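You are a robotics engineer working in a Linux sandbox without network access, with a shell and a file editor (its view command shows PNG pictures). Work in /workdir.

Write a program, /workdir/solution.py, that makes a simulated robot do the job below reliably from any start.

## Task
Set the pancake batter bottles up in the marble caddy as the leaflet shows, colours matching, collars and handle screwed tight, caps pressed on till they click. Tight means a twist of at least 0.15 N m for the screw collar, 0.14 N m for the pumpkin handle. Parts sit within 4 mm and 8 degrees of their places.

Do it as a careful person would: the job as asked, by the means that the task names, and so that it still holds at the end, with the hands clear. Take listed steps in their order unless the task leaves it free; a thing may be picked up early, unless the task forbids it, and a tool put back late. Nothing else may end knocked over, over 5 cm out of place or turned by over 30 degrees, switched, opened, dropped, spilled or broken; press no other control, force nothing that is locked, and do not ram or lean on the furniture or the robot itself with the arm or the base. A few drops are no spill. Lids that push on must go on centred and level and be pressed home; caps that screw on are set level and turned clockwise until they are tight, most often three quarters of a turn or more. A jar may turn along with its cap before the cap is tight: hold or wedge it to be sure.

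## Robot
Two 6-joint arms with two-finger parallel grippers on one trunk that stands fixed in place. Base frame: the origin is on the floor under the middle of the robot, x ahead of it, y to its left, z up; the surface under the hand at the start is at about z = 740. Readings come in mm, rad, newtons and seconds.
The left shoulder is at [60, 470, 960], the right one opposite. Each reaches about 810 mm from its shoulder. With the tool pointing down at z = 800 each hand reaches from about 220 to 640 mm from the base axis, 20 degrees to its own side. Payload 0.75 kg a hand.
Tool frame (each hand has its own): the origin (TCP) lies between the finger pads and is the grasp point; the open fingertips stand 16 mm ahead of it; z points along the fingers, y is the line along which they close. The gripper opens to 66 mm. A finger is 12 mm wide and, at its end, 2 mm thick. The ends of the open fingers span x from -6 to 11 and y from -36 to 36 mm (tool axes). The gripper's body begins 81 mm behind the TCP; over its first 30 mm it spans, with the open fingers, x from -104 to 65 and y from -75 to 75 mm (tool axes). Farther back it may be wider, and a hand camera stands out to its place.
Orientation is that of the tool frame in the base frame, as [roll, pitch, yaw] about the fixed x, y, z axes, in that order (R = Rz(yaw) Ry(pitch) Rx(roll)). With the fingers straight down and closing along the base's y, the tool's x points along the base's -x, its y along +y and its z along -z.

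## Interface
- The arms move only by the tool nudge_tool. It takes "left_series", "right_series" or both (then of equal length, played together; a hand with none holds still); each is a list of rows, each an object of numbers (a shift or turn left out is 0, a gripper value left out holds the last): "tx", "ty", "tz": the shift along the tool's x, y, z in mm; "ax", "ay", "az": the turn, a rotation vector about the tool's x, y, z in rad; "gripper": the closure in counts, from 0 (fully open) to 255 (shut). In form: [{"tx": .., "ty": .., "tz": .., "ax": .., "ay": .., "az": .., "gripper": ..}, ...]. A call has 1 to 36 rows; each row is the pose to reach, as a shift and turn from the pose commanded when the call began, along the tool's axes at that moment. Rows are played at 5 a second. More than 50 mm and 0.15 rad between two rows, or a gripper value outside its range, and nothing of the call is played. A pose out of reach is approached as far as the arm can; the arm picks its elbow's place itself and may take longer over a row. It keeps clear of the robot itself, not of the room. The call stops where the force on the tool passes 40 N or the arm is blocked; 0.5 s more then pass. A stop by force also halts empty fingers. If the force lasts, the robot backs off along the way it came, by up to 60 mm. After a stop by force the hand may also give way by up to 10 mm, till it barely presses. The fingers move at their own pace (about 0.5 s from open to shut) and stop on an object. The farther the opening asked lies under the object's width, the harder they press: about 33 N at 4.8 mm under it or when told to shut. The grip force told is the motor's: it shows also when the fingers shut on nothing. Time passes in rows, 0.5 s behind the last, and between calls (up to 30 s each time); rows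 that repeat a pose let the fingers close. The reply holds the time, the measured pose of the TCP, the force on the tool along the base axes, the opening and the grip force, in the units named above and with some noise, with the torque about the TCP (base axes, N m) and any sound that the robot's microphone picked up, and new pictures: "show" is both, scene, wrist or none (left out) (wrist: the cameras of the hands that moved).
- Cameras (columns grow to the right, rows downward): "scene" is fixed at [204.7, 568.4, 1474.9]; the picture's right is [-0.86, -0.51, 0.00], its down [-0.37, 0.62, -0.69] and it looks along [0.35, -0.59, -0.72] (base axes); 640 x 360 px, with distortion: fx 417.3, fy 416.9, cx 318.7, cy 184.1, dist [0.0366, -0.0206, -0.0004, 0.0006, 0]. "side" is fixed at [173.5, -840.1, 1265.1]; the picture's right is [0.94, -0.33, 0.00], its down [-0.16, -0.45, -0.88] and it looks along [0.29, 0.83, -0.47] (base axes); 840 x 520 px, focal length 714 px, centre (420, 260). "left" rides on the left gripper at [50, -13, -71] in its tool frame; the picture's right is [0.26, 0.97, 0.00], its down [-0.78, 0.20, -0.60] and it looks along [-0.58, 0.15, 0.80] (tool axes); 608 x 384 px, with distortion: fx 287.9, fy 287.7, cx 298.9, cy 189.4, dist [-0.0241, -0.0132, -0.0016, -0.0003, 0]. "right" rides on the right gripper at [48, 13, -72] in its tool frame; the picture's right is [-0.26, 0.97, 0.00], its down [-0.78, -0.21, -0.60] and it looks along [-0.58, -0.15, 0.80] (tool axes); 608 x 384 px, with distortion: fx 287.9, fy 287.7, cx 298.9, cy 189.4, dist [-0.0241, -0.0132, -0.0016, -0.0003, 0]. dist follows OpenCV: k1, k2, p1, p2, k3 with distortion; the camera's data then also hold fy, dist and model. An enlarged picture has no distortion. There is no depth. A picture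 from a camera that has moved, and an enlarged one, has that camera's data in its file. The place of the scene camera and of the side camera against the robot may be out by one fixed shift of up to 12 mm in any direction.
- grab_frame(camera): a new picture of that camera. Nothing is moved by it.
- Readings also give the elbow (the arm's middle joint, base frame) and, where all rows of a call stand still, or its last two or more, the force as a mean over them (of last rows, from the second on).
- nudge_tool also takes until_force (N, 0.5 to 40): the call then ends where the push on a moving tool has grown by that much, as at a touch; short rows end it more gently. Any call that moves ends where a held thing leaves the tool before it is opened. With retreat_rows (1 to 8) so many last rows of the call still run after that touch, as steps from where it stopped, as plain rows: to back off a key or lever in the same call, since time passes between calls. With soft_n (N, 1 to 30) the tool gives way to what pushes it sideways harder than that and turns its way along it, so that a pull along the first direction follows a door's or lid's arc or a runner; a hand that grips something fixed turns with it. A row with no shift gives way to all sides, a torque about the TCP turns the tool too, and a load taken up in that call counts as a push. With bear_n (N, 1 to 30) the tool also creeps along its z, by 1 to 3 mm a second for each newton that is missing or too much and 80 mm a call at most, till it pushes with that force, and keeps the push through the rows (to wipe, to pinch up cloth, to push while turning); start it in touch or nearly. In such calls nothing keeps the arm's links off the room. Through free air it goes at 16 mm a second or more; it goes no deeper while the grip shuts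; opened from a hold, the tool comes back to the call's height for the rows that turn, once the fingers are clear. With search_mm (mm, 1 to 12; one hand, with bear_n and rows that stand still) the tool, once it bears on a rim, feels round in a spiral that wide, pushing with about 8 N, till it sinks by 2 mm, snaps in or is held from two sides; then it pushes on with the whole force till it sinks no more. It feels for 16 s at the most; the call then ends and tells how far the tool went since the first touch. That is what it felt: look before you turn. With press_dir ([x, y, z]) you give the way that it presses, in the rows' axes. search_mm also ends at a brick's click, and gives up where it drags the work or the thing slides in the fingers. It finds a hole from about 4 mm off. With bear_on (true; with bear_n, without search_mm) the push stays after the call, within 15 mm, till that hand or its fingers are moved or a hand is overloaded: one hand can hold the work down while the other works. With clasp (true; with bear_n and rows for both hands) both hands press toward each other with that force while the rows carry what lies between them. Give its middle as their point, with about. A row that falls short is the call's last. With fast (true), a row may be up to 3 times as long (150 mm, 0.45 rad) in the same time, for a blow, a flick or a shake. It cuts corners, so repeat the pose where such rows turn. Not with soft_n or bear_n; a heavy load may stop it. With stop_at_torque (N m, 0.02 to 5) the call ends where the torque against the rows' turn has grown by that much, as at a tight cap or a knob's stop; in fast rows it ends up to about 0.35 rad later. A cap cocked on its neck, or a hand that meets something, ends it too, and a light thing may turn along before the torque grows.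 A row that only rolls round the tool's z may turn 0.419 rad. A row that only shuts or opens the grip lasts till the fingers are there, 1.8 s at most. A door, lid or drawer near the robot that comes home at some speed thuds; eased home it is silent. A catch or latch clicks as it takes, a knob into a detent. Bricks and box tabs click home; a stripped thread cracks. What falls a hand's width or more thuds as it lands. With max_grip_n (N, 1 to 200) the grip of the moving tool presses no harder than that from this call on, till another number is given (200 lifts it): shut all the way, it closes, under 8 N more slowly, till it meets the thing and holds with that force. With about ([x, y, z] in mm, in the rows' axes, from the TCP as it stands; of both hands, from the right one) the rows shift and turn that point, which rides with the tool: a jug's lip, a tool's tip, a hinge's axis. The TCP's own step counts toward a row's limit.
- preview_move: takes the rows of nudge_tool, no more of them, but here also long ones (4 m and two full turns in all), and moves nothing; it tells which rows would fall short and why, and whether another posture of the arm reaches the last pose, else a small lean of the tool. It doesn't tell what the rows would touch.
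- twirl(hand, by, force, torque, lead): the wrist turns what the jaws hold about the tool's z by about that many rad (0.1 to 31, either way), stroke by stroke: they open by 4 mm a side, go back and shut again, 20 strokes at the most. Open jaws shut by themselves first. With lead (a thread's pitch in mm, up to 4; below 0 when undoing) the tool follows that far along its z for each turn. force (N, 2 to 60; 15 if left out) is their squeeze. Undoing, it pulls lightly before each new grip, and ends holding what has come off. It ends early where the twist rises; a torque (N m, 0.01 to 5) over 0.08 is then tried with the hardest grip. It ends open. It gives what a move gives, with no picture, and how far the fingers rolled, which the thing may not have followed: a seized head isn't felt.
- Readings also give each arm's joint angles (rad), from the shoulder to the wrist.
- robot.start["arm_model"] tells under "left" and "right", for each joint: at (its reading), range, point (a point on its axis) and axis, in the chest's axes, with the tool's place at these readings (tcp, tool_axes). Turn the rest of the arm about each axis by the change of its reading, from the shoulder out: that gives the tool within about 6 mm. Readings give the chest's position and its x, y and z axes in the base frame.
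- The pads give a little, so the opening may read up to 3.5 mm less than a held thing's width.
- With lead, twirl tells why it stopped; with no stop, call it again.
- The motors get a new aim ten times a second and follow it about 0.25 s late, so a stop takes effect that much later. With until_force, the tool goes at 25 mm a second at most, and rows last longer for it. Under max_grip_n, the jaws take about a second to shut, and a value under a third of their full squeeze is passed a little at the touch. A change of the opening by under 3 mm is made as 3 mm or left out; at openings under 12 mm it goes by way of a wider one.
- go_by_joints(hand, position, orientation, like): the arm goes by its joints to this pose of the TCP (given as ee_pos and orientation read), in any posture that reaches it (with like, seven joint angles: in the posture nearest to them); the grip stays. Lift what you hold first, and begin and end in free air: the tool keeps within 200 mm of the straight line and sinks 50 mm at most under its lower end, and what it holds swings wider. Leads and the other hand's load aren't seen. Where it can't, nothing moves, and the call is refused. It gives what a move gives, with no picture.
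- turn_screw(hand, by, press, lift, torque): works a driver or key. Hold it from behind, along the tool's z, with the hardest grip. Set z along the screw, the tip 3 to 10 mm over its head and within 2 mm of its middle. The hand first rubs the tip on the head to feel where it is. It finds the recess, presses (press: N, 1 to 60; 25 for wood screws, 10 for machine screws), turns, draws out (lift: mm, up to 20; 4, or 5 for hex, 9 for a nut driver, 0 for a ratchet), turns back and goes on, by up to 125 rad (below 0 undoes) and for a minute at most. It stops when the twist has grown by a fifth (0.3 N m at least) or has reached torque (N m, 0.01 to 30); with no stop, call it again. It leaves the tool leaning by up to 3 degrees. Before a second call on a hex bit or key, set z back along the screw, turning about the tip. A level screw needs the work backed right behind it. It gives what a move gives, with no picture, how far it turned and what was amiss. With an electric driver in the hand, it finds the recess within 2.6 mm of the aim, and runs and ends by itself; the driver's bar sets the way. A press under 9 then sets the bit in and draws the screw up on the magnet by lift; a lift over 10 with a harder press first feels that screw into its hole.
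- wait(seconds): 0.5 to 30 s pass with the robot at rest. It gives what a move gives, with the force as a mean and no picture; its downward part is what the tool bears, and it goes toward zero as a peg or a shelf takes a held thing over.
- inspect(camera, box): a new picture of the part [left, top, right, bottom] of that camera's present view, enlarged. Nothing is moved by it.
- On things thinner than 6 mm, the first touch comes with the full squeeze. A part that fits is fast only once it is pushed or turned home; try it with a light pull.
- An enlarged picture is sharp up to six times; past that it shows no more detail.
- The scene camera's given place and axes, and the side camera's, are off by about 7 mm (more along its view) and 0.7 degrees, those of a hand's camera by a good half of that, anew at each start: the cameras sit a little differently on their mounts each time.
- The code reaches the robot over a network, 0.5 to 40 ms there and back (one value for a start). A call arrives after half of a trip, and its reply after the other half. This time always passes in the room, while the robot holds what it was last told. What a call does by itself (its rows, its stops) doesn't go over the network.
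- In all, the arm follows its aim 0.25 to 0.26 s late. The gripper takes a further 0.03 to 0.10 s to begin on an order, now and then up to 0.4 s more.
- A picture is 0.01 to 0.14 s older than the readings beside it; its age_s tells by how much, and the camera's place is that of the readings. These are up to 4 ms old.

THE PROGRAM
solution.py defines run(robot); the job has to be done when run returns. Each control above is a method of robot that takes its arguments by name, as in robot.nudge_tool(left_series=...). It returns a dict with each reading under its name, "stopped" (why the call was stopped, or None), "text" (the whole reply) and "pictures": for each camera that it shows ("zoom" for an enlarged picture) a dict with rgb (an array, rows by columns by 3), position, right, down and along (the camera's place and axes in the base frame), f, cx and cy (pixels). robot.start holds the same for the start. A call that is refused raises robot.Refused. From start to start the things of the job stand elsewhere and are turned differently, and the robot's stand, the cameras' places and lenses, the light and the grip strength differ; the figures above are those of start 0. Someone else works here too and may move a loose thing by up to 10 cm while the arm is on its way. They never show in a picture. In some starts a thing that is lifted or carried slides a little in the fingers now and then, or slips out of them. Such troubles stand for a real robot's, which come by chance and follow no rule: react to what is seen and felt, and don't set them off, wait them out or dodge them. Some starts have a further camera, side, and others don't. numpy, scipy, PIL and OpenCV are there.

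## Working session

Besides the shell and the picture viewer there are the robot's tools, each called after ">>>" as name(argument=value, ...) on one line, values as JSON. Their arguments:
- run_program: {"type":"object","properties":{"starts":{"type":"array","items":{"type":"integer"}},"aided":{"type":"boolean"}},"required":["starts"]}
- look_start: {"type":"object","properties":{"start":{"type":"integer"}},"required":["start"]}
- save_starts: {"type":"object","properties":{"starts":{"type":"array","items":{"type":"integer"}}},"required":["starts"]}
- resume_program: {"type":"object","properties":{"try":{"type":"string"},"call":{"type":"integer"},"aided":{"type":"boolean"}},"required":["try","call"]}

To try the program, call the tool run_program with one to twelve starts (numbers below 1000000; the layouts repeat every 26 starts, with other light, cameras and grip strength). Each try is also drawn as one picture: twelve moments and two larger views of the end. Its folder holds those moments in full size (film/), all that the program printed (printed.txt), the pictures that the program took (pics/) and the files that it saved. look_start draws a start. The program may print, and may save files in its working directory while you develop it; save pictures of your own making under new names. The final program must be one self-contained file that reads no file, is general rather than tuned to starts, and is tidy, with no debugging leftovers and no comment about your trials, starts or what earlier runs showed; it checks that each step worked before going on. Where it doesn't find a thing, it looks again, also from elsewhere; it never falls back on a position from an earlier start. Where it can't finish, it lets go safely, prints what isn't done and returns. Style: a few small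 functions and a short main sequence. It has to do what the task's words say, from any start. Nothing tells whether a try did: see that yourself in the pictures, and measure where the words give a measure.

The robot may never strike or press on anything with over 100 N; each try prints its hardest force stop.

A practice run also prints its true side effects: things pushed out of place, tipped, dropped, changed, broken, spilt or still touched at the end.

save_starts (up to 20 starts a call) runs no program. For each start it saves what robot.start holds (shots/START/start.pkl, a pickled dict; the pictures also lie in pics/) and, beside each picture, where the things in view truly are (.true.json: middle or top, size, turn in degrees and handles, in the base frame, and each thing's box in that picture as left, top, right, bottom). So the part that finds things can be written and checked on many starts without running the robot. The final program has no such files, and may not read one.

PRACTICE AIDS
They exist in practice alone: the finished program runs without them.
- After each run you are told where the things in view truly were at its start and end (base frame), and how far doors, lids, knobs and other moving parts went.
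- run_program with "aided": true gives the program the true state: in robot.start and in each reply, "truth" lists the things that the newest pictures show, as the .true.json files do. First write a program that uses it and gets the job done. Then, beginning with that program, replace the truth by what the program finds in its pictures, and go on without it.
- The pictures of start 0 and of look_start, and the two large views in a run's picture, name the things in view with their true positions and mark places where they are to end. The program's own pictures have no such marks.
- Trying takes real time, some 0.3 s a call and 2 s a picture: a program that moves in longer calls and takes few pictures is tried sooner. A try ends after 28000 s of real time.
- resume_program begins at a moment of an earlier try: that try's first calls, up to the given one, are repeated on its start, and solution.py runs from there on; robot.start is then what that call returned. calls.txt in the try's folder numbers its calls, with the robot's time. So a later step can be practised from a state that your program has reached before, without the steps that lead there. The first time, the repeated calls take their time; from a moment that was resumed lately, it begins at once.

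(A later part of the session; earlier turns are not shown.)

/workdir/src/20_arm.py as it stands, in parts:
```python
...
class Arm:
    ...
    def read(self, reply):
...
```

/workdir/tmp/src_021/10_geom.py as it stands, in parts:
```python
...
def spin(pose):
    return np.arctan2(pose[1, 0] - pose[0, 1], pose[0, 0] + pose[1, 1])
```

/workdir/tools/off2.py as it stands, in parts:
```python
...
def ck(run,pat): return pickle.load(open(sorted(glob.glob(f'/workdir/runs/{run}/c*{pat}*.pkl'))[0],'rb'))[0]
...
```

```bash
cd /workdir; cat src/60_plan.py src/70_cell.py
```

```text
# ---------------------------------------------------------------- planning

HEADINGS = np.arange(0, 360, 5) * DEG
SLANTS = np.arange(-120, 136, 5) * DEG
HOVER = 45.0
TRUNK = np.array([(118.0, y, 70.0, 848.0) for y in range(-640, 641, 40)])

Transfer = namedtuple("Transfer", "merit ease arm slant heading end_heading")


def grasp(part, heading, slant):
    """The tool's pose in the axes of a part that it grips."""
    return shift(z=part.grip) @ turn(2, heading) @ turn(0, part.skew) @ pointing(0, slant) @ shift(x=-2, z=part.past - 16)


def hand_points(arm, width):
    """Points on the outside of a hand, in the tool's axes."""
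    finger = [(x, width / 2 + y, 16 - 66 * t) for t in np.linspace(0, 1, 7) for x, y in
              ((8 + 23 * t, 0), (8 + 23 * t, 2 + 20 * t), (-3 - 22 * t, 2 + 20 * t))]
    finger += [(28, width / 2 + y, -68) for y in (0, 15, 30)]
    rail = [(x, y, z) for x, z in ((28, -81), (28, -103), (-28, -81)) for y in np.linspace(-75, 75, 11)]
    camera = [(x, y - 13 * arm.side, z) for x, z in ((40, -76), (54, -68), (63, -80), (52, -90)) for y in (-8, 0, 8)]
    body = [(x, y, z) for x, z in ((-65, -81), (-104, -81), (-104, -135), (35, -130), (35, -170)) for y in (-22, 0, 22)]
    return np.array(finger + [(x, -y, z) for x, y, z in finger] + rail + camera + body)


def arm_points(arm, q):
    """Points on the outside of the hand and the forearm at these joint angles."""
    _, wrist, tool = (arm.stand @ link for link in links(arm.shoulder, np.array(q) + arm.zero))
    forearm = turned(*((35, z) for z in np.arange(20, -FOREARM, -40)), sides=4)
    return np.concatenate([carry(tool, hand_points(arm, OPEN)), carry(wrist, forearm)], -2).reshape(-1, 3)


def freedom(arm, tools):
    """How far the joints are from their limits at these poses; below 0 where they can't be reached."""
    q = arm.solve(tools)
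    return np.nan_to_num(np.minimum(q - JOINT_LOW, JOINT_HIGH - q).min(-1), nan=-1.0)


def ease(arm, tools, width, blocks, rise=HOVER):
    """How comfortably the hand gets down to these poses: 1 is plenty of room, below 0 it may touch something."""
    room = np.minimum(freedom(arm, tools), freedom(arm, shift(z=rise) @ tools)) / 0.25
    able, hand = room > 0, hand_points(arm, width)
    points = carry(tools[able], hand)
    floor = np.where(hand[:, 2] > 0, 4 * (points[..., 2] - TABLE), points[..., 2] - TABLE)
    room[able] = np.minimum(room[able], (np.minimum(clearance(points, blocks), floor.min(-1)) - 4) / 12)
    return np.where(able, np.minimum(room, 1 + room / 20), -9)


def grasp_ease(arm, part, pose, blocks, rise, failed):
    """The ease of each grasp, by slant and heading, on the part at this pose; those like a failed one come last."""
    tools = pose @ grasp(part, HEADINGS, SLANTS[:, None])
    rises = tools[..., 2, :3].T
    askew = 2 * np.abs(rises[1]) if lean(pose) > 0.5 else np.max([8 * np.abs(rises[1]), 2 * rises[0], 3 * rises[2] + 2.4], 0)
    table = np.minimum(ease(arm, tools, part.opening, blocks, rise), 1.2 - askew.T)
    for tool in failed:
        table = np.where(np.linalg.norm((tools - tool) * (1, 1, 1, 0.01), axis=(2, 3)) < 0.5, table.clip(None, 0.16), table)
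    return table


def carry_ease(arm, tools, blocks):
    """The ease of these poses for the hand with what it holds."""
    room = clearance(carry(tools @ arm.grasp, arm.held.points[::5]), blocks) / 30
    return np.minimum(ease(arm, tools, arm.held.part.opening, blocks), room)


def best_transfer(thing, starts, ends):
    """The arm and grasp that serve best at both ends; starts and ends hold each arm's grasp_ease."""
    found, headings = [], HEADINGS.reshape(4 if thing.kind == "bottle" else len(HEADINGS), -1)
    for arm in starts:
        start, end = (table[arm].reshape(len(SLANTS), *headings.shape) for table in (starts, ends))
        both = np.minimum(start.max(1), end.max(1))
        merit = 0.8 * both + 0.1 * (start.max(1) + end.max(1)) - 0.3 * np.abs(SLANTS[:, None] - 0.3) * (lean(thing.pose) < 0.5)
        i, j = np.unravel_index(merit.argmax(), both.shape)
        found.append(Transfer(merit[i, j], both[i, j], arm, SLANTS[i], *(headings[t[i, :, j].argmax(), j] for t in (start, end))))
    return max(found, key=lambda way: way.merit)


def best_stroke(tables):
    """The arm and slant with the widest free swing round a part, the heading at which a clockwise stroke begins, and its swing."""
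    found = []
    for (arm, table), steps in itertools.product(tables.items(), range(2, 15)):
        least = np.min([np.roll(table, -i, axis=1) for i in range(steps + 1)], axis=0)
        score = np.minimum(least, 0.05) * 40 + np.minimum(least, 0.7) + 0.7 * np.log(steps) - 0.3 * np.abs(SLANTS[:, None])
        i, j = np.unravel_index(score.argmax(), score.shape)
        found.append((score[i, j], least[i, j], arm, SLANTS[i], HEADINGS[j] + HEADINGS[steps], HEADINGS[steps]))
    _, least, *stroke = max(found, key=lambda each: each[0])
    if least < 0:
        raise Failed("no room to turn it")
    return stroke


def raised(arm, tool, height):
    """Joint angles for the pose lifted to this height, drawn in and turned where the arm could not reach it."""
    tool = shift(z=max(height - tool[2, 3], 0)) @ tool
    wrist = tool[:3, 3] - HAND_LENGTH * tool[:3, 2] - arm.shoulder
    excess = 1 - np.sqrt(595 ** 2 - wrist[2] ** 2) / np.hypot(*wrist[:2])
    return np.clip(arm.solve(shift(*(-max(excess, 0) * wrist[:2])) @ tool), JOINT_LOW - 0.1, JOINT_HIGH + 0.1)


def route(arm, goal, blocks):
    """Joint angles that take the hand, and what it holds, to the goal over whatever stands between."""
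    points, droop = hand_points(arm, arm.width if arm.held else OPEN), 0
    if arm.held:
        load = carry(arm.grasp, arm.held.points[::5])
        points, droop = np.r_[points, load], np.r_[0 * points[:, 0], 0.2 * np.linalg.norm(load, axis=1) * (arm.held.kind == "handle")]
    start, best = arm.tool, (0, None, None)
    for height in np.arange(min(start[2, 3], goal[2, 3]), 1100, 15):
        first, last = raised(arm, start, height), raised(arm, goal, height)
        swept = carry(arm.forward(np.linspace(first, last, 30) + arm.zero), points)
        swept[..., 2] -= droop
        gap = min(swept[..., 2].min() - TABLE, clearance(swept, blocks).min())
        if gap > best[0] + 1:
            best = gap, first, last
        if best[0] > 22:
            break
    _, first, last = best
    if first is None:
        raise Failed(f"no way there for the {arm.name} arm")
    return arm.line(start, arm.forward(first + arm.zero)) + arm.sweep(first, last) + arm.line(arm.forward(last + arm.zero), goal)


# ---------------------------------------------------------------- the work cell

# Survey poses of the left hand, mirrored for the right: x, y, z, then heading inward, tilt and roll in degrees.
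SURVEY = [(270, 170, 1020, 25, -10, 0), (380, 140, 1000, 0, 5, 0), (440, 160, 930, 12, 35, 0), (480, 135, 920, 68, 38, 0),
          (490, 230, 960, 45, 15, 25), (560, 330, 960, 25, 15, -20), (600, 400, 915, 15, 5, 0), (560, 420, 970, -15, 10, 0),
          (420, 400, 940, 50, 30, 0), (290, 420, 1020, 5, -5, 0), (250, 300, 1000, 70, 0, 0), (350, 260, 930, 20, 15, -45),
          (330, 200, 1060, 40, 15, 30)]
SURVEY_SHIFTS = [(-20, 30, 10, -15, 0, 0), (0, 0, 0, 0, 0, 0), (20, 15, 20, 10, 5, 0)]
PARK = (330, 400, 1000, 20, 10, 0)


def station(arm, x, y, z, heading, tilt, roll):
    return shift(x, arm.side * y, z) @ pointing(-arm.side * heading * DEG, tilt * DEG) @ turn(2, arm.side * roll * DEG)


class Cell:
    """The robot, and what it knows of the table."""

    def __init__(self, robot):
        self.robot, self.arms = robot, [Arm(robot, "left"), Arm(robot, "right")]
        self.caddy, self.clutter, self.watcher, self.surveys = Thing("caddy"), np.zeros((0, 4)), None, 0
        self.things = [self.caddy, *(Thing(kind, colour) for kind in ("bottle", "collar", "cap") for colour in COLOURS),
                       Thing("block"), Thing("handle"), *(Thing("nozzle") for _ in COLOURS)]

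    def other(self, arm):
        return self.arms[arm is self.arms[0]]

    def besides(self, *things):
        return [thing for thing in self.things if thing not in things and thing.pose is not None]

    def blocks(self, *without):
        return np.r_[columns(self.besides(*without)), self.clutter, TRUNK]

    def stack(self, pose):
        """The parts that are set up at this place of the caddy."""
        return [t for t in self.things if t.seat is not None and np.hypot(*(t.pose - pose)[:2, 3]) < 15]

    def eases(self, thing, part, pose, rise=HOVER):
        """Each arm's grasp_ease, with the far end of a lying thing counted as in the way."""
        own = columns([Thing(thing.kind, thing.colour, pose)])
        far = np.linalg.norm(own[:, :2] - (pose @ shift(z=part.grip))[:2, 3], axis=1) > 45
        blocks = np.r_[self.blocks(thing, *self.stack(pose)), own[far]]
        return {arm: grasp_ease(arm, part, pose, blocks, rise, thing.failed_grasps) for arm in self.arms}

    def go(self, arm, goal, width=None):
        """Moves through free air, well over the loose things too, as they may have been shifted."""
        loose = columns(t for t in self.besides(arm.held, self.caddy) if t.seat is None) + (0, 0, 100, -10)
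        arm.follow(route(arm, goal, np.r_[self.blocks(arm.held), loose]), width)

    def park(self, arm):
        if np.linalg.norm((arm.tool - station(arm, *PARK))[:3, 3]) > 30:
            self.go(arm, station(arm, *PARK), OPEN)

    def survey(self):
        """Moves both hands through the survey poses, a little elsewhere each time, and gives the pictures from each."""
        views, self.surveys = [], self.surveys + 1
        for place in np.add(SURVEY, SURVEY_SHIFTS[self.surveys % len(SURVEY_SHIFTS)]):
            while min(clearance(carry(station(arm, *place), hand_points(arm, OPEN)), self.blocks()) for arm in self.arms) < 30:
                place[2] += 10
            paths = [arm.sweep(arm.q, arm.solve(station(arm, *place))) for arm in self.arms]
            aims = [arm.aims(path + path[-1:] * (max(map(len, paths)) + 1 - len(path))) for arm, path in zip(self.arms, paths)]
            reply = self.robot.nudge_tool(**{arm.name + "_series": arm.rows(a) for arm, a in zip(self.arms, aims)}, show="wrist")
            for arm, path, a in zip(self.arms, paths, aims):
                arm.aim, travel = a[-1], path[-1] - arm.q
                arm.read(reply)
                arm.rest_aim(travel)
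            views += [View(arm, reply["pictures"][arm.name], self.arms) for arm in self.arms]
        return views

    def level(self, views):
        """Corrects the arms' stand so that the things stand on a level table."""
        upright = [thing for thing in self.besides() if lean(thing.pose) < 0.1]
        feet, weight = np.array([thing.pose[:3, 3] for thing in upright]), np.ones(len(upright))
        rows = np.c_[feet[:, :2], weight]
        for _ in range(5):
            a, b, c = np.linalg.lstsq(rows * weight[:, None], feet[:, 2] * weight)[0]
            weight = 1 / np.hypot(1, rows @ (a, b, c) - feet[:, 2])
        stand = shift(z=TABLE) @ as_pose(np.r_[0, 0, 0, -b, a, 0]) @ shift(z=-c)
        for arm in self.arms:
            arm.stand = stand
        for thing in self.besides():
            thing.pose = stand @ thing.pose
        for thing in upright:
            thing.pose = shift(*thing.pose[:2, 3], TABLE) @ turn(2, spin(thing.pose))
        for view in views:
            view.place()

    def locate(self, views):
        """Finds the things whose place is not known."""
        for _, group in itertools.groupby([t for t in self.things if t.pose is None], lambda thing: thing.kind):
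            shares = votes(views, self.besides())
            for thing in group:
                find(thing, views, shares, self.besides(thing))

    def get_to_know(self):
        """Calibrates the arms, and finds the set and all else on the table."""
        views = self.survey()
        sightings = Sightings(views)
        calibrate(self.arms, sightings)
        self.locate(views)
        self.level(views)
        self.clutter = clutter(votes(views, self.besides()), sightings.points(), self.besides())
        if any(thing.pose is None for thing in self.things if thing.kind != "block"):
            self.look_again()

    def look_again(self):
        """Looks over the table, and finds anew what is no longer at its place."""
        views = self.survey()
        for thing in self.besides():
            if thing.seat is None:
                near, missed = best_views(views, thing.pivot + 20 * UP, 12), (thing.pose[:3, 3] == thing.missed_at).all()
                score = fit(thing, near, resting_doubt(thing, 1.5, 0.5), self.besides(thing))
                if missed or score < max(0.7 * thing.score, SURE_SCORE):
                    thing.pose = None
            elif self.caddy.pose is not None:
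                thing.pose = self.caddy.pose @ thing.seat
        self.locate(views)

    def close_up(self, arm, point, span):
        """An enlarged picture from the hand's camera, span high around the point."""
        reply, picture = self.robot.wait(seconds=0.5), self.robot.start["pictures"][arm.name]
        for each in self.arms:
            each.read(reply)
        size = np.array(picture["rgb"].shape[1::-1])
        seen = carry(np.linalg.inv(arm.tool @ arm.mount @ arm.eye), point[None])[0]
        half = size / 2 * np.clip(span * picture["f"] / seen[2] / size[1], 1 / 6, 1)
        middle = np.clip(seen[:2] / seen[2] * picture["f"] + [picture["cx"], picture["cy"]], half, size - half)
        zoom = self.robot.inspect(camera=arm.name, box=np.r_[middle - half, middle + half].round().astype(int).tolist())
        return View(arm, zoom["pictures"]["zoom"], self.arms)

    def watch(self, arm, point, subjects, across):
        """Brings the idle hand's camera to a clear view of the subjects at the point, across the view from another eye."""
        self.watcher, worker = arm, self.other(arm)
        taken = cKDTree(np.concatenate([arm_points(worker, worker.q) + height * UP for height in (-40, 0, 35)]))
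        gap = lambda q: taken.query(arm_points(arm, q))[0].min()
        heading, tilt, far = np.meshgrid(HEADINGS, np.arange(10, 60, 10) * DEG, (200, 250, 300))
        tools = pointing(heading.ravel(), tilt.ravel())
        ways = (tools @ arm.eye)[:, :3, :3] @ unit(np.array([0, -0.25, 1]))
        eyes = point - ways * far.ravel()[:, None]
        tools[:, :3, 3] += eyes - (tools @ arm.eye)[:, :3, 3]
        score = np.linalg.norm(np.cross(ways, unit(point - across)), axis=1) + 0.3 * np.hypot(*ways[:, :2].T) - far.ravel() / 1500
        score = np.where(ease(arm, tools, OPEN, self.blocks() + (0, 0, 10, 10), 0) > 0.7, score, -9)
        for lowest in (point, point - 35 * UP):
            score += 0.45 * np.tanh(clearance(np.linspace(lowest - 30 * ways, eyes, 30, axis=1), self.blocks(*subjects)) / 7)
        for tool in tools[np.argsort(-score)[:np.sum(score > -5)]]:
            if gap(arm.solve(tool)) > 50 and gap(arm.sweep(arm.solve(tool), arm.solve(station(arm, *PARK)))) > 45:
                path = route(arm, tool, self.blocks())
                if gap(path) > min(45, gap(arm.q) - 5):
                    return arm.follow(path, OPEN)
        raise Failed("no place to watch from")
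```

```bash
cd /workdir; cat src/80_steps.py src/90_main.py
```

```text
# ---------------------------------------------------------------- taking and setting down

RELAY_SPOTS = [(x, y) for x in (340, 290, 390) for y in (50, -50, 0, 100, -100, 150, -150)]


def approach(cell, arm, thing, hold):
    """Looks at the thing from close by, and brings the open fingers round it."""
    cell.park(cell.other(arm))
    cell.go(arm, shift(z=30) @ thing.pose @ hold, OPEN)
    views = [cell.close_up(arm, thing.pivot - 10 * UP, 70)]
    known, score = thing.pose, fit(thing, views, resting_doubt(thing, 2.5, 0.5), cell.besides(thing))
    if score < LEAST_SCORE:
        thing.pose, thing.missed_at = known, known[:3, 3]
        raise Failed(f"the {thing} is not where it was")
    goal = thing.pose @ hold
    arm.move(shift(z=15) @ goal, thing.part.opening)
    arm.settle(shift(z=15) @ goal, 1.5, 4)
    arm.move(goal, mm=5)
    arm.settle(goal, 1.0, 1.5)


def holds(arm, thing):
    return -5 < arm.width - thing.part.width < 3


def pick(cell, arm, thing, hold):
    thing.failed_grasps.append(thing.pose @ hold)
    approach(cell, arm, thing, hold)
    arm.grip(0)
    if not holds(arm, thing):
        raise Failed(f"the fingers missed the {thing}")
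    thing.failed_grasps.clear()
    arm.held, arm.grasp, arm.clicked = thing, np.linalg.inv(arm.tool) @ thing.pose, False
    arm.move(shift(z=25) @ arm.tool, mm=10)


def let_go(arm, thing):
    """Takes the strain off the arm, opens the fingers and lifts them clear."""
    arm.relax()
    if arm.held:
        thing.pose, arm.held = arm.tool @ arm.grasp, None
    arm.grip(thing.part.opening)
    thing.part = PARTS[thing.kind]
    arm.move(shift(z=HOVER - 10) @ arm.tool, mm=12)


def look_in_hand(cell, arm):
    """Finds how the held thing sits in the fingers."""
    thing = arm.held
    thing.pose = arm.tool @ arm.grasp
    views = [cell.close_up(arm, thing.pivot - 10 * UP, 70)]
    thing.pose = arm.tool @ arm.grasp
    if thing.kind == "handle":
        swing(thing, views, arm.tool[:3, 1], cell.besides(thing))
    fit(thing, views, (1.5, 1.5, 2.5, 0.03, 0.03, 0), cell.besides(thing))
    arm.grasp = np.linalg.inv(arm.tool) @ thing.pose


def set_down(cell, arm, pose):
    """Sets the held thing on the table."""
    thing = arm.held
    cell.go(arm, shift(z=25) @ pose @ np.linalg.inv(arm.grasp))
    look_in_hand(cell, arm)
    goal = pose @ np.linalg.inv(arm.grasp)
    arm.settle(shift(z=10) @ goal, 2, 4)
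    arm.move(shift(z=-4) @ goal, mm=3)
    let_go(arm, thing)
    thing.pose = shift(z=(pose - thing.pose)[2, 3]) @ thing.pose


def end_pose(way, thing, place):
    """The thing's pose at the place, turned so that the hand comes from the side it should."""
    return place @ turn(2, way.end_heading - way.heading)


def free_poses(cell, thing):
    """Poses in which the thing can be put on the table, well clear of all else."""
    poses = np.array([pose for spot in RELAY_SPOTS for pose in resting_poses(thing, spot, thing.part.rests[:1], 45)])
    return poses[clearance(carry(poses, thing.points), cell.blocks(thing)) > 25]


def relay(cell, thing, ends):
    """Moves the thing to a spot from which a hand can bring it to its place. Any grip will do for this."""
    part, found = thing.part, []
    grips = [part, *(part._replace(**change) for change in SPARE_GRIPS.get(thing.kind, ()))]
    grips = {grip: cell.eases(thing, grip, thing.pose) for grip in grips}
    grip = max(grips, key=lambda grip: min(np.max(list(grips[grip].values())), 0.9) - abs(grip.grip - 100) / 500)
    for pose in free_poses(cell, thing):
        second = best_transfer(thing, cell.eases(thing, part, pose), ends)
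        if second.ease > 0.15:
            first = best_transfer(thing, grips[grip], cell.eases(thing, grip, pose))
            found.append((first.merit + second.merit, first, pose))
    _, way, pose = max(found, key=lambda each: each[0], default=(0, None, None))
    if not found or way.ease < -0.15:
        raise Failed(f"no way to bring the {thing} to its place")
    thing.part = grip
    pick(cell, way.arm, thing, grasp(grip, way.heading, way.slant))
    set_down(cell, way.arm, end_pose(way, thing, pose))


def entry(cell, thing):
    """The shift from a thing's place to where it is carried first: over it, or for the handle beside a gap between the bottles."""
    gaps = [cell.caddy.pose[:2, :2] @ pocket * -2.3 for pocket in POCKETS.values()]
    return shift(*min(gaps, key=lambda gap: gap[0]) * (thing.kind == "handle"), thing.part.over - thing.part.loose + 17)


def fetch(cell, thing, place):
    """Takes the thing and holds it near its place; gives the arm, and the place turned to suit it."""
    part = thing.part
    ends, entries = (cell.eases(thing, part, pose, 10) for pose in (place, entry(cell, thing) @ place))
    for arm in cell.arms:
        ends[arm] = np.minimum(ends[arm], entries[arm])
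        if thing.kind == "handle":
            drooped, from_own_side = np.roll(ends[arm], 1, axis=0), -1.5 * arm.side * np.sin(spin(place) + HEADINGS)
            ends[arm] = np.minimum(ends[arm], drooped).clip(None, from_own_side)
    for _ in range(3):
        way = best_transfer(thing, cell.eases(thing, part, thing.pose), ends)
        if way.ease > 0.15:
            pick(cell, way.arm, thing, grasp(part, way.heading, way.slant))
            place = end_pose(way, thing, place)
            cell.go(way.arm, entry(cell, thing) @ place @ np.linalg.inv(way.arm.grasp))
            return way.arm, place
        relay(cell, thing, ends)
    raise Failed(f"no way to bring the {thing} to its place")


# ---------------------------------------------------------------- putting together

# Twists in N m: the one that ends a stroke, and the one, as read with the wrist's own friction, that shows a tight thread.
SNUG, TIGHT = 0.15, 0.27
PITCH, MOST_TURNS = 2.0, 8


def eye_of(arm):
    return (arm.tool @ arm.eye)[:3, 3]


def lip_of(thing, place):
    """The point at which the thing meets what it is to stand on."""
    return place[:3, 3] + (thing.part.lip - thing.part.loose) * UP


def watch(cell, arm, thing, place, across):
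    """Brings the other hand's camera to bear on the place, across the view from this arm's camera."""
    cell.watch(cell.other(arm), lip_of(thing, place) + 5 * UP, [thing, cell.caddy, *cell.stack(place)], eye_of(across))


def close_view(cell, arm, thing, place):
    """A close view of the thing over its place, tied to what it is to stand on."""
    base = [t for t in cell.stack(place) if t is not thing] or [cell.caddy]
    tall = np.ptp(thing.points[:, 2])
    span = 90 + 0.7 * tall * (tall > 50)
    view = cell.close_up(arm, lip_of(thing, place) + (span / 2 - 45) * UP, span)
    register(view, joined(*base), cell.besides(*base))
    return view


def measure(cell, arm, thing, place, doubt):
    """Fits the thing, over its place, to views from two sides; gives the error found in the arm's own place."""
    views, drift = [close_view(cell, cell.other(arm), thing, place)], np.eye(4)
    if thing.kind == "handle":
        watch(cell, arm, thing, place, cell.other(arm))
        views.append(close_view(cell, cell.other(arm), thing, place))
    else:
        views.append(close_view(cell, arm, thing, place))
        drift = shift(*views[1].drift)
    if arm.held:
        thing.pose = drift @ arm.tool @ arm.grasp
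        if thing.kind == "handle":
            swing(thing, views, arm.tool[:3, 1], cell.besides(thing))
    doubts = doubt * np.array([1, 1, 1.5, 0.02, 0.02, 0.02 * (thing.kind == "bottle")])
    if fit(thing, views, doubts, cell.besides(thing)) < LEAST_SCORE:
        raise Failed(f"the {thing} is not to be seen")
    return drift


def align(cell, arm, place, doubt):
    """The tool's pose that has the held thing at its place, by what the cameras see."""
    arm.held.pose = arm.tool @ arm.grasp
    drift = measure(cell, arm, arm.held, place, doubt)
    arm.grasp = np.linalg.inv(drift @ arm.tool) @ arm.held.pose
    return np.linalg.inv(drift) @ place @ np.linalg.inv(arm.grasp)


def lower(arm, step):
    arm.play(arm.aims([arm.q + share * step for share in np.minimum(np.arange(1, 9) / 6, 1)]))


def dip(arm, goal, depth):
    """Lines the tip up by the wrist, then swings it by the shoulder alone through the goal and this much deeper."""
    arc = arm.slopes()[0][:, 1]
    for _ in range(6):
        across = (arm.miss(goal) - arc / arc[2] * arm.miss(goal)[2])[:2]
        if np.hypot(*across) > 0.5:
            arm.follow([arm.q + arm.shifted(across, WRIST)])
    lower(arm, np.eye(6)[1] * (arm.miss(goal)[2] - depth) / arc[2])


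def stir(arm):
    """Leads the tip round a widening spiral and back, so that it finds its way on."""
    angles = np.arange(1, 33) * np.pi / 4
    radii = np.minimum(angles / 3, 20 * (angles[-1] - angles) / np.pi).clip(0, 6)
    arm.play([arm.aim + arm.shifted((r * np.cos(a), r * np.sin(a)), WRIST) for r, a in zip(radii, angles)])


def lead_in(cell, arm, place):
    """Sees how the handle hangs, and leads it in between the bottles; gives its place, turned to suit the arm."""
    thing, outside, turns = arm.held, entry(cell, arm.held), np.arange(-90, 91, 5) * DEG
    watch(cell, arm, thing, outside @ place, arm)
    align(cell, arm, outside @ place, 2.5)
    cell.park(cell.other(arm))
    tools = place @ turn(2, turns) @ np.linalg.inv(arm.grasp)
    room = np.min([ease(arm, at @ tools, thing.part.opening, cell.blocks(thing), 35) for at in (outside, shift())], 0)
    best = np.argmax(np.minimum(room, 0.5) - 0.3 * np.abs(turns))
    if room[best] < 0:
        raise Failed(f"the {thing} has swung too far in the fingers")
    arm.move(outside @ tools[best])
    arm.move(shift(z=outside[2, 3]) @ tools[best], mm=10)
    return place @ turn(2, turns[best])


def seat(cell, arm, place):
    """Lowers the held thing into or onto its place."""
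    thing, part = arm.held, arm.held.part
    at = lambda height: shift(z=height - part.loose) @ goal
    watch(cell, arm, thing, place, arm)
    goal = align(cell, arm, place, 2.5)
    arm.settle(at(part.over + 10), 2, 4)
    for attempt in range(10):
        arm.settle(at(part.lip + 6), 1.5)
        if thing.kind == "bottle" or attempt and thing.kind != "handle":
            watch(cell, arm, thing, place, cell.other(arm))
        goal = align(cell, arm, place, 1.0)
        arm.settle(at(part.lip + 6), 2.5, 2.5)
        dip(arm, at(part.lip), 9 if thing.kind == "handle" else 11)
        if arm.miss(at(part.lip - 7))[2] < 0 and thing.kind != "handle":
            stir(arm)
        align(cell, arm, place, 1.5)
        if (thing.pose - place)[2, 3] < part.lip - part.loose - 4.5:
            if thing.kind == "bottle":
                lower(arm, arm.shifted((0, 0, arm.miss(at(part.loose - 2))[2]), [1, *WRIST]))
            return
    arm.move(at(part.over + 15))
    raise Failed(f"the {thing} does not go on")


def press(arm):
    """Pushes the held cap down, ever harder, till it clicks; takes a new grip if it slides in the fingers."""
    q, tool = arm.q, arm.tool
    for _ in range(3):
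        for force in np.arange(8, 40, 3):
            if arm.clicked or arm.force[2] > 26:
                break
            aim = q - arm.sag(q) + arm.strain(q, force) + np.sign(arm.strain(q, 1)) * arm.slack(q) * [0, 1, 1, 0, 0, 0]
            arm.play([*np.linspace(arm.aim, aim, 3 if force > 8 else 5)[1:], aim, aim])
        if arm.clicked:
            return
        arm.relax()
        arm.grip(arm.held.part.opening)
        arm.settle(tool, 1.0, 1.0)
        arm.grip(0)
    print(f"The {arm.held} was not heard to click.")


def screw(cell, thing):
    """Turns the thing clockwise, stroke by stroke, till it stops a stroke and then stands a twist well over the one asked for."""
    part, at = thing.part, 0.0
    midway = shift(z=(part.home - thing.seat[2, 3]) / 2) @ thing.pose
    arm, slant, heading, reach = best_stroke(cell.eases(thing, part, midway, 35))
    hold = grasp(part, heading, slant)
    approach(cell, arm, thing, hold)
    foot = shift(*thing.pivot[:2], thing.pose[2, 3] - thing.seat[2, 3]) @ turn(2, spin(thing.pose))

    def arc(start, end):
        angles = np.linspace(start, end, int(abs(end - start) / 0.12) + 2)[1:]
        return list(arm.solve(foot @ shift(z=thing.seat[2, 3]) @ turn(2, -angles) @ hold))

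    def stroke(start, end, **guard):
        nonlocal at
        path = arc(start, end)
        stopped = arm.play([arm.aim] + arm.aims(path + path[-1:] * 2), 0, **guard)
        if not holds(arm, thing):
            raise Failed(f"the fingers lost the {thing}")
        at = -spin(np.linalg.inv(foot) @ arm.tool @ np.linalg.inv(hold))
        return stopped

    for _ in range(int(MOST_TURNS * 2 * np.pi / reach)):
        stopped = stroke(0, reach, stop_at_torque=SNUG)
        thing.seat[2, 3] = max(thing.seat[2, 3] - max(at, 0) / (2 * np.pi) * PITCH, part.home)
        arm.follow(arc(at, 0), part.width + 9)
        if stopped:
            for angle in np.arange(0, min(reach, 24 * DEG), 3 * DEG):
                stroke(angle, angle + 3 * DEG)
                if arm.torque[2] > TIGHT:
                    let_go(arm, thing)
                    return arm
            arm.follow(arc(at, 0), part.width + 9)
    raise Failed(f"the {thing} does not get tight")


def check(cell, arm, thing, place, height):
    """Makes sure by the cameras that the thing sits at its place, at this height."""
    thing.pose = wanted = shift(z=height - thing.part.loose) @ place
    measure(cell, arm, thing, place, 1.5)
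    off = np.linalg.inv(wanted) @ thing.pose
    if np.hypot(*off[:2, 3]) > 4 or abs(off[2, 3]) > 2.5 or lean(off) > 6 * DEG:
        raise Failed(f"the {thing} does not sit right")
    thing.pose = wanted
    cell.park(cell.other(arm))


# ---------------------------------------------------------------- the job

STEPS = [*(("bottle", colour) for colour in COLOURS), *(("nozzle", colour) for colour in COLOURS),
         *(("collar", colour) for colour in COLOURS[::-1]), *(("cap", colour) for colour in COLOURS), ("handle", None)]


def set_up(cell, thing, colour):
    """Brings one part to the pocket of this colour, or to the middle, and fastens it."""
    for needed in (cell.caddy, thing):
        if needed.pose is None:
            raise Failed(f"the {needed} is not to be found")
    part = thing.part = PARTS[thing.kind]
    spot = POCKETS.get(colour, (0, 0))
    place = cell.caddy.pose @ shift(*spot, part.loose)
    if thing.seat is None:
        arm, place = fetch(cell, thing, place)
        if thing.kind == "handle":
            place = lead_in(cell, arm, place)
        seat(cell, arm, place)
        if thing.kind == "cap":
            press(arm)
        let_go(arm, thing)
        check(cell, arm, thing, place, part.home if thing.kind == "cap" else part.loose)
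        thing.seat = np.linalg.inv(cell.caddy.pose) @ thing.pose
    if thing.kind in ("collar", "handle"):
        arm = screw(cell, thing)
        watch(cell, arm, thing, place, arm)
        check(cell, arm, thing, place, part.home)
    thing.seat = shift(*spot, part.home)
    thing.pose = cell.caddy.pose @ thing.seat


def withdraw(cell):
    """Sets down what is still held, and parks the hands."""
    for arm in sorted(cell.arms, key=lambda arm: arm is not cell.watcher):
        if arm.held and holds(arm, arm.held):
            poses = (free_poses(cell, arm.held)[:, None] @ turn(2, HEADINGS[::2])).reshape(-1, 4, 4)
            set_down(cell, arm, poses[carry_ease(arm, poses @ np.linalg.inv(arm.grasp), cell.blocks(arm.held)).argmax()])
        elif arm.held:
            arm.held.pose, arm.held = arm.tool @ arm.grasp, None
        arm.grip(OPEN)
        cell.park(arm)


def persist(cell, *steps):
    """Tries the steps in turn till one of them works, and tells whether one did."""
    for step in steps:
        try:
            step(cell)
            return True
        except (Failed, cell.robot.Refused, ValueError) as trouble:
            print(f"Trouble: {trouble}.")
    return False


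def do_step(cell, kind, colour):
    fitting = [t for t in cell.things if t.kind == kind and t.colour in (colour, None) and t.seat is None]

    def attempt(cell):
        set_up(cell, max(fitting, key=lambda thing: thing.score), colour)

    def start_anew(cell):
        withdraw(cell)
        cell.look_again()
        attempt(cell)

    return persist(cell, attempt, *[start_anew] * 5)


def run(robot):
    cell, to_do = Cell(robot), list(STEPS)
    if persist(cell, *[Cell.get_to_know] * 3):
        while to_do and do_step(cell, *to_do[0]):
            del to_do[0]
    if not persist(cell, *[withdraw] * 3):
        for arm in cell.arms:
            arm.grip(OPEN)
        print("The hands are not clear.")
    for kind, colour in to_do:
        print(f"Not done: the {colour or 'pumpkin'} {kind}.")
```

```bash
cd /workdir; cat tools/dev.py; cat tools/ed.py; cat tools/off2.py
```

```text
# ================================================================ development wrappers (never in the final file)
import pickle, time, os, copy, sys, types, glob, traceback, functools
np.set_printoptions(precision=2, suppress=True, linewidth=190)
_m=sys.modules['devmod']=types.ModuleType('devmod')
for _c in(Cell,Arm,Thing,Piece,View,Part): _c.__module__='devmod'; setattr(_m,_c.__name__,_c)
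D6=np.array([1,1,1,57.3,57.3,57.3]); DEPTH=[0]; CELL_=[None]; SH=[0]; QUIET=[0]
def log(*a): print(' '*DEPTH[0],*a, file=open('log.txt','a'))
KIND={'batter bottle':'bottle','piping nozzle':'nozzle','screw collar':'collar','nozzle cap':'cap','pumpkin handle':'handle','marble caddy':'caddy'}
class Spy:
    def __init__(s,robot): s.r=robot; s.start=robot.start; s.Refused=robot.Refused; s.n=0; s.last=[]; s.t=0
    def __getattr__(s,k):
        if k.startswith('__'): raise AttributeError(k)
        f=getattr(s.r,k)
        def call(**kw):
            r=f(**kw); s.n+=1; s.t=r.get('time_s',s.t)
            if r.get('truth'): s.last=r['truth']
            snd=[l for l in r['text'].split('\n') if 'heard' in l.lower()]
            if 'out of reach' in r['text']: log('   ! reach',s.n,re.findall('out of reach.*',r['text'])[0][45:130])
            if r.get('stopped') or snd: log('   !',s.n,k,r.get('stopped'),snd)
            print(s.n,k,{a:(len(b) if a.endswith('series') else b) for a,b in kw.items()},'\n',r['text'],file=open('texts.txt','a'))
            return r
        return call
def dump(obj,path,cell):
    r=cell.robot; cell.robot=None
    for a in cell.arms: a.robot=None
    pickle.dump(obj,open(path,'wb')); cell.robot=r
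    for a in cell.arms: a.robot=r
def save(cell,name):
    r=cell.robot; st={k:v for k,v in r.start.items() if k in('pictures','arm_model')}; name=f'c{r.n:04}_{name}'
    dump((cell,st,r.n),name+'.pkl',cell); np.savetxt(name+'.key',np.r_[cell.arms[0].q,cell.arms[1].q]); log('== saved',name,'t',round(r.t),'cpu',round(time.process_time()))
def restore(robot,path):
    cell,st,n=pickle.load(open(path,'rb')); r=Spy(robot); r.start=st; r.n=n; cell.robot=r
    for a in cell.arms: a.robot=r
    for t in cell.things: t.pieces=pieces_of(t.kind,t.colour); t.part=PARTS[t.kind]
    CELL_[0]=cell; return cell
def resume(robot):
    q=np.concatenate([np.delete(np.array(robot.start[h+'_joint angles']),2)*[-s,1,1,-s,1,-s] for h,s in(('left',1),('right',-1))])
    only=open('/workdir/tmp/resume_from').read().split() if os.path.exists('/workdir/tmp/resume_from') else ['*']
    f=min(sorted(glob.glob(f'/workdir/runs/{only[0]}*.key'))[::-1],key=lambda f:np.abs(np.loadtxt(f)-q).max()); log('resuming',f,np.abs(np.loadtxt(f)-q).max())
    cell=restore(robot,f[:-3]+'pkl')
    for a in cell.arms: a.read(robot.start)
    return cell
def draw(view,things,others=(),gamma=0.8):
    im=(255*(view.rgb/255.)**gamma).astype(np.uint8)
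    for i,t in enumerate(things):
        p,n,_=outline(t,view,[o for o in (*things,*others) if o is not t])
        for u in view.project(p): cv2.circle(im,tuple((u*16).astype(int).tolist()),12,(255,0,0) if i==0 else (0,255,255),-1,cv2.LINE_AA,4)
    return im
def name_of(x):
    if isinstance(x,Arm): return x.name
    if isinstance(x,Transfer): return f'[{x.arm.name} ease {x.ease:.2f} slant {np.degrees(x.slant):.0f} h {np.degrees(x.heading):.0f}>{np.degrees(x.end_heading):.0f}]'
    if isinstance(x,(Thing,str,int)): return str(x)
    if isinstance(x,float): return f'{x:.2f}'
    if isinstance(x,np.ndarray) and x.shape==(4,4): return str(x[:3,3].round())
    return ''
def wrap(owner,name):
    def deco(g):
        f=globals()[name] if owner is None else getattr(owner,name)
        w=lambda *a,**k:g(f,*a,**k)
        globals().__setitem__(name,w) if owner is None else setattr(owner,name,w)
    return deco
def traced(name):
    def g(f,*a,**k):
        r=CELL_[0].robot; log(f'{name} #{r.n} t{r.t:.0f}',*[s for s in map(name_of,a) if s]); DEPTH[0]+=1
        try: return f(*a,**k)
        except Exception as e:
            if not hasattr(e,'told'): e.told=1; log('FAILED',repr(e))
            raise
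        finally: DEPTH[0]-=1
    return g
for _n in 'set_up pick relay set_down lead_in seat press screw check withdraw let_go'.split():
    if _n in globals(): wrap(None,_n)(traced(_n))
for _n in 'look_again'.split(): wrap(Cell,_n)(traced(_n))
@wrap(Cell,'__init__')
def _(f,s,robot): f(s,Spy(robot)); CELL_[0]=s
@wrap(Cell,'survey')
def _(f,s):
    v=f(s); dump((s,v),f'survey{s.robot.n:04}.dat',s); return v
@wrap(Cell,'get_to_know')
def _(f,s):
    f(s); log('zero',*[np.degrees(a.zero) for a in s.arms],'stand',as_step(s.arms[0].stand)*D6,'clutter',len(s.clutter))
    for t in s.besides(): log(t,t.pose[:3,3].round(),f'lean {np.degrees(lean(t.pose)):.0f} score {t.score:.2f}')
@wrap(Cell,'watch')
def _(f,s,arm,point,*a):
    f(s,arm,point,*a); d=eye_of(arm)-point; log(f'watch az {np.degrees(np.arctan2(d[1],d[0])):.0f} el {np.degrees(np.arcsin(unit(d)[2])):.0f} far {np.linalg.norm(d):.0f}')
@wrap(None,'find')
def _(f,t,*a):
    QUIET[0]+=1; r=f(t,*a); QUIET[0]-=1
    if t.pose is None: log('NOT FOUND',t,f'{t.score:.2f}')
    elif DEPTH[0]: log('found',t,t.pose[:3,3].round(),f'lean {np.degrees(lean(t.pose)):.0f} score {t.score:.2f}')
    return r
BASE=[]
@wrap(None,'register')
def _(f,v,t,o):
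    QUIET[0]+=1; P=t.pose
    try: f(v,t,o)
    finally: QUIET[0]-=1; t.pose=P; BASE[:]=[t]; v.note=f'{v.arm.name[0]} {v.drift.round(1)} {agreement(t,[v],o)[0]:.2f} n{len(outline(t,v,o,3.0)[0])}'
@wrap(None,'fit')
def _(f,t,views,doubt,others=()):
    if QUIET[0]: return f(t,views,doubt,others)
    P,p=t.pose,t.pivot; r=f(t,views,doubt,others); SH[0]+=1; c=CELL_[0]; tag=f'v{c.robot.n:04}_{t.kind}'
    log('fit',t,f'{r:.2f} pivot',t.pivot-p,'turn',np.degrees(as_step(t.pose@np.linalg.inv(P))[3:]),*[getattr(v,'note','') for v in views if len(views)<4],tag if len(views)<4 else '')
    if len(views)<4:
        base=BASE if hasattr(views[0],'note') else []; rest=[o for o in others if not(base and np.hypot(*(o.pose-base[0].pose)[:2,3])<15)]
        cv2.imwrite(tag+'.jpg',np.hstack([draw(v,[t,*base],rest) for v in views])[...,::-1],[1,92])
        dump((views,t,P,np.array(doubt),list(others),list(base)),tag+'.dat',c)
    return r
@wrap(None,'swing')
def _(f,t,v,axis,o):
    P=t.pose; f(t,v,axis,o); log('swing',round(np.degrees(as_step(t.pose@np.linalg.inv(P))[3:]@axis),1))
@wrap(None,'measure')
def _(f,cell,arms,t,place,*a):
    r=f(cell,arms,t,place,*a); d=t.pose@np.linalg.inv(place); log('  -> off',(t.pose-place)[:3,3],'tilt',np.degrees(as_step(d)[3:])); return r
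@wrap(None,'best_stroke')
def _(f,*a):
    r=f(*a); log('stroke',r[0].name,np.degrees(r[1]).round(),np.degrees(r[2:])); return r
@wrap(None,'end_pose')
def _(f,way,*a): log('way',name_of(way)); return f(way,*a)
@wrap(Arm,'settle')
def _(f,s,goal,*a):
    n=s.robot.n; f(s,goal,*a); log('settle',s.robot.n-n,(s.tool-goal)[:3]@np.r_[s.tip,1],np.degrees(as_step(s.tool@np.linalg.inv(goal))[3:]).round(1))
@wrap(Arm,'play')
def _(f,s,aims,width=None,**k):
    r=f(s,aims,width,**k); who=sys._getframe(2).f_code.co_name
    if who in('lower','stir','press','stroke') or (who=='grip' and width==0): log(' ',who,(s.tool@np.r_[s.tip,1])[:3].round(1),'F',s.force,'T',s.torque,f'{s.torque@s.tool[:3,2]/s.tool[2,2]:.2f}','w',s.width,s.squeeze)
    return r
@wrap(None,'do_step')
def _(f,cell,kind,colour):
    save(cell,f'{kind}_{colour}'); return f(cell,kind,colour)
if os.path.exists('/workdir/tmp/only'):
    STEPS=[s for s in STEPS if s[0] in open('/workdir/tmp/only').read().split()]
@wrap(None,'run')
def _(f,robot):
    try:
        if robot.start['time_s']>5: return go_on(resume(robot))
        f(robot)
    except Exception: log(traceback.format_exc()); print(traceback.format_exc()[-100:])
    finally: save(CELL_[0],'end')
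def go_on(cell):
    for kind,colour in STEPS:
        spot=POCKETS.get(colour,(0,0))
        if not any(t.kind==kind and t.seat is not None and np.allclose(t.seat[:3,3],(*spot,t.part.home)) for t in cell.things) and not do_step(cell,kind,colour): break
    withdraw(cell)
import os
def sub(f,*pairs):
    f='/workdir/'+f if os.path.exists('/workdir/'+f) else '/workdir/src/'+f; s=open(f).read()
    for a,b in pairs:
        assert s.count(a)==1,(f,s.count(a),a); s=s.replace(a,b)
    open(f,'w').write(s)
"""Offline helpers on run folders: exec this, then sv(run) -> (cell, views), ck(run, pattern) -> cell."""
import sys,types,pickle,glob,os,time
os.chdir('/workdir'); exec(''.join(open(f).read() for f in sorted(glob.glob('/workdir/src/[1-9]*.py'))))
np.set_printoptions(precision=2, suppress=True, linewidth=170)
_m=sys.modules['devmod']=types.ModuleType('devmod')
for _c in(Cell,Arm,Thing,Piece,View,Part): setattr(_m,_c.__name__,_c)
_m.Part=type('Part',(tuple,),{'__new__':lambda c,*a:Part(*a) if len(a)==len(Part._fields) else PARTS['caddy']})
def sv(run,i=0): return pickle.load(open(sorted(glob.glob(f'/workdir/runs/{run}/survey*.dat'))[i],'rb'))
def ck(run,pat): return pickle.load(open(sorted(glob.glob(f'/workdir/runs/{run}/c*{pat}*.pkl'))[0],'rb'))[0]
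def ready(run):
    "first survey with the calibration of the first checkpoint"
    c0,views=sv(run); c=ck(run,'')
    for a,b in zip(c0.arms,c.arms): a.zero,a.mount,a.stand=b.zero,b.mount,b.stand
    for v in views: v.place()
    return c,views
def topview(cell,scale=0.6,extra=None):
    im=np.full((int(720*scale),int(1360*scale),3),255,np.uint8); P=lambda x,y:(int((680-y)*scale),int((900-x)*scale))
    for x,y,r,t in sorted(cell.clutter.tolist() if extra is None else extra.tolist(),key=lambda b:b[3]):
        col=cv2.applyColorMap(np.uint8([[np.clip((t-740)/200*255,0,255)]]),cv2.COLORMAP_JET)[0,0].tolist(); cv2.circle(im,P(x,y),int(r*scale),col,-1)
    for x,y,r,t in columns(cell.besides()): cv2.circle(im,P(x,y),int(r*scale),(0,0,0),1)
    return im
def ortho(views,z=0,scale=0.6):
    g=np.stack(np.meshgrid(np.arange(900,180,-1/scale),np.arange(680,-680,-1/scale),indexing='ij'),-1); pts=np.dstack([g,np.full(g.shape[:2],TABLE+z)])
    L=[]
    for v in views:
        px=v.project(pts).astype(np.float32); m=cv2.remap(v.clear(),px,None,cv2.INTER_NEAREST); a=cv2.remap(v.rgb,px,None,cv2.INTER_LINEAR).astype(np.float32); a[m==0]=np.nan; L.append(a)
    import warnings; warnings.simplefilter('ignore')
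    return np.nan_to_num(np.nanmedian(L,0)).astype(np.uint8)[...,::-1]
def fix(c):
    for t in c.things: t.part=PARTS[t.kind]; t.failed_grasps=[]; t.pieces=pieces_of(t.kind,t.colour)
    return c
def at_call(c,run,n):
    "sets the arms to the readings of call n"
    blk=re.search(rf'^{n} (nudge_tool|wait).*?(?=^\d+ \w+ \{{|\Z)',open(f'/workdir/runs/{run}/texts.txt').read(),re.S|re.M)[0]
    r={k:eval(v) for k,v in re.findall(r'^((?:left|right)_[a-z_ ]+): ([-\[0-9].*)$',blk,re.M) if 'mean' not in v}
    for a in c.arms: a.read(r)
```

```bash
cd /workdir; for s in 50 34 48 46 39 36; do echo "== $s"; grep -m1 "^ *caddy" runs/022_start$s/log.txt; awk '/set_up.*handle/{f=1} f' runs/022_start$s/log.txt | grep -E "watch az" | awk '{printf "%s/%s/%s ", $3,$5,$7}'; echo; done; python - <<'E'
exec(open('/workdir/tools/off2.py').read())
for s in (50,34,48,46,39,36,27,29):
    c=ck(f'022_start{s}','bottle_purple'); print(s,c.caddy.pose[:2,3].round(),np.degrees(spin(c.caddy.pose)).round())
E
```

```text
== 50
 caddy [544.  91. 740.] lean 0 score 0.92
-151/18/201 -81/18/253 -176/19/297 -171/38/299 -176/19/250 -172/38/301 -176/19/250 -152/18/205 -81/18/252 -176/19/305 -167/37/299 179/18/304 -167/39/301 -176/19/253 -171/19/304 -161/18/300 
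== 34
 caddy [535. -13. 740.] lean 0 score 0.94
-109/18/202 -171/18/300 -172/18/302 -86/19/300 -172/19/302 -86/19/301 -171/19/305 -86/18/303 -171/18/301 -86/19/304 -171/19/304 -86/19/304 -171/19/301 -85/19/303 -171/18/301 -86/19/306 -171/19/303 -85/19/303 -171/19/302 -86/18/301 -171/19/305 171/18/254 -174/18/305 
== 48
 caddy [535.  93. 740.] lean 0 score 0.88
-151/18/201 -76/19/254 -176/19/298 -85/19/306 -176/19/304 -85/19/304 -171/19/303 -171/19/304 -161/18/299 
== 46
 caddy [540. -17. 740.] lean 0 score 0.91
-112/18/201 -167/18/304 -171/19/302 -86/19/304 -171/19/301 174/18/301 -166/18/250 172/18/254 -174/18/304 172/18/256 -174/18/305 171/18/254 -174/18/305 
== 39
 caddy [544.  91. 740.] lean 0 score 0.91
-106/19/203 -161/19/301 -171/18/301 -176/29/300 -166/18/248 179/18/300 -160/19/248 -86/19/307 -166/18/301 -86/19/306 -165/18/302 -86/19/305 -166/18/302 -86/19/305 -166/18/300 -86/18/304 -165/18/303 -86/19/307 -171/20/299 179/18/299 -161/18/252 -86/18/303 -167/18/302 -85/19/303 -106/18/203 -161/18/251 -171/18/304 -176/29/301 -166/18/251 179/19/303 -161/18/251 -86/19/304 -166/18/301 -86/19/303 -166/19/302 -172/18/302 -161/18/298 
== 36
 caddy [539. -10. 740.] lean 0 score 0.90
-151/18/204 -91/18/199 -171/18/300 -85/19/301 -171/19/306 -86/18/304 -171/19/304 -86/19/302 -172/19/301 -86/19/303 -171/19/303 -86/19/305 -171/19/304 -86/18/303 -170/19/300 -86/18/302 -171/19/304 172/18/255 -174/18/303 
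50 [544.  91.] 0.0
34 [535. -13.] -0.0
48 [535.  93.] 1.0
46 [540. -17.] -1.0
39 [544.  91.] -0.0
36 [539. -10.] 0.0
27 [541.  88.] -0.0
29 [591.  91.] 0.0
```

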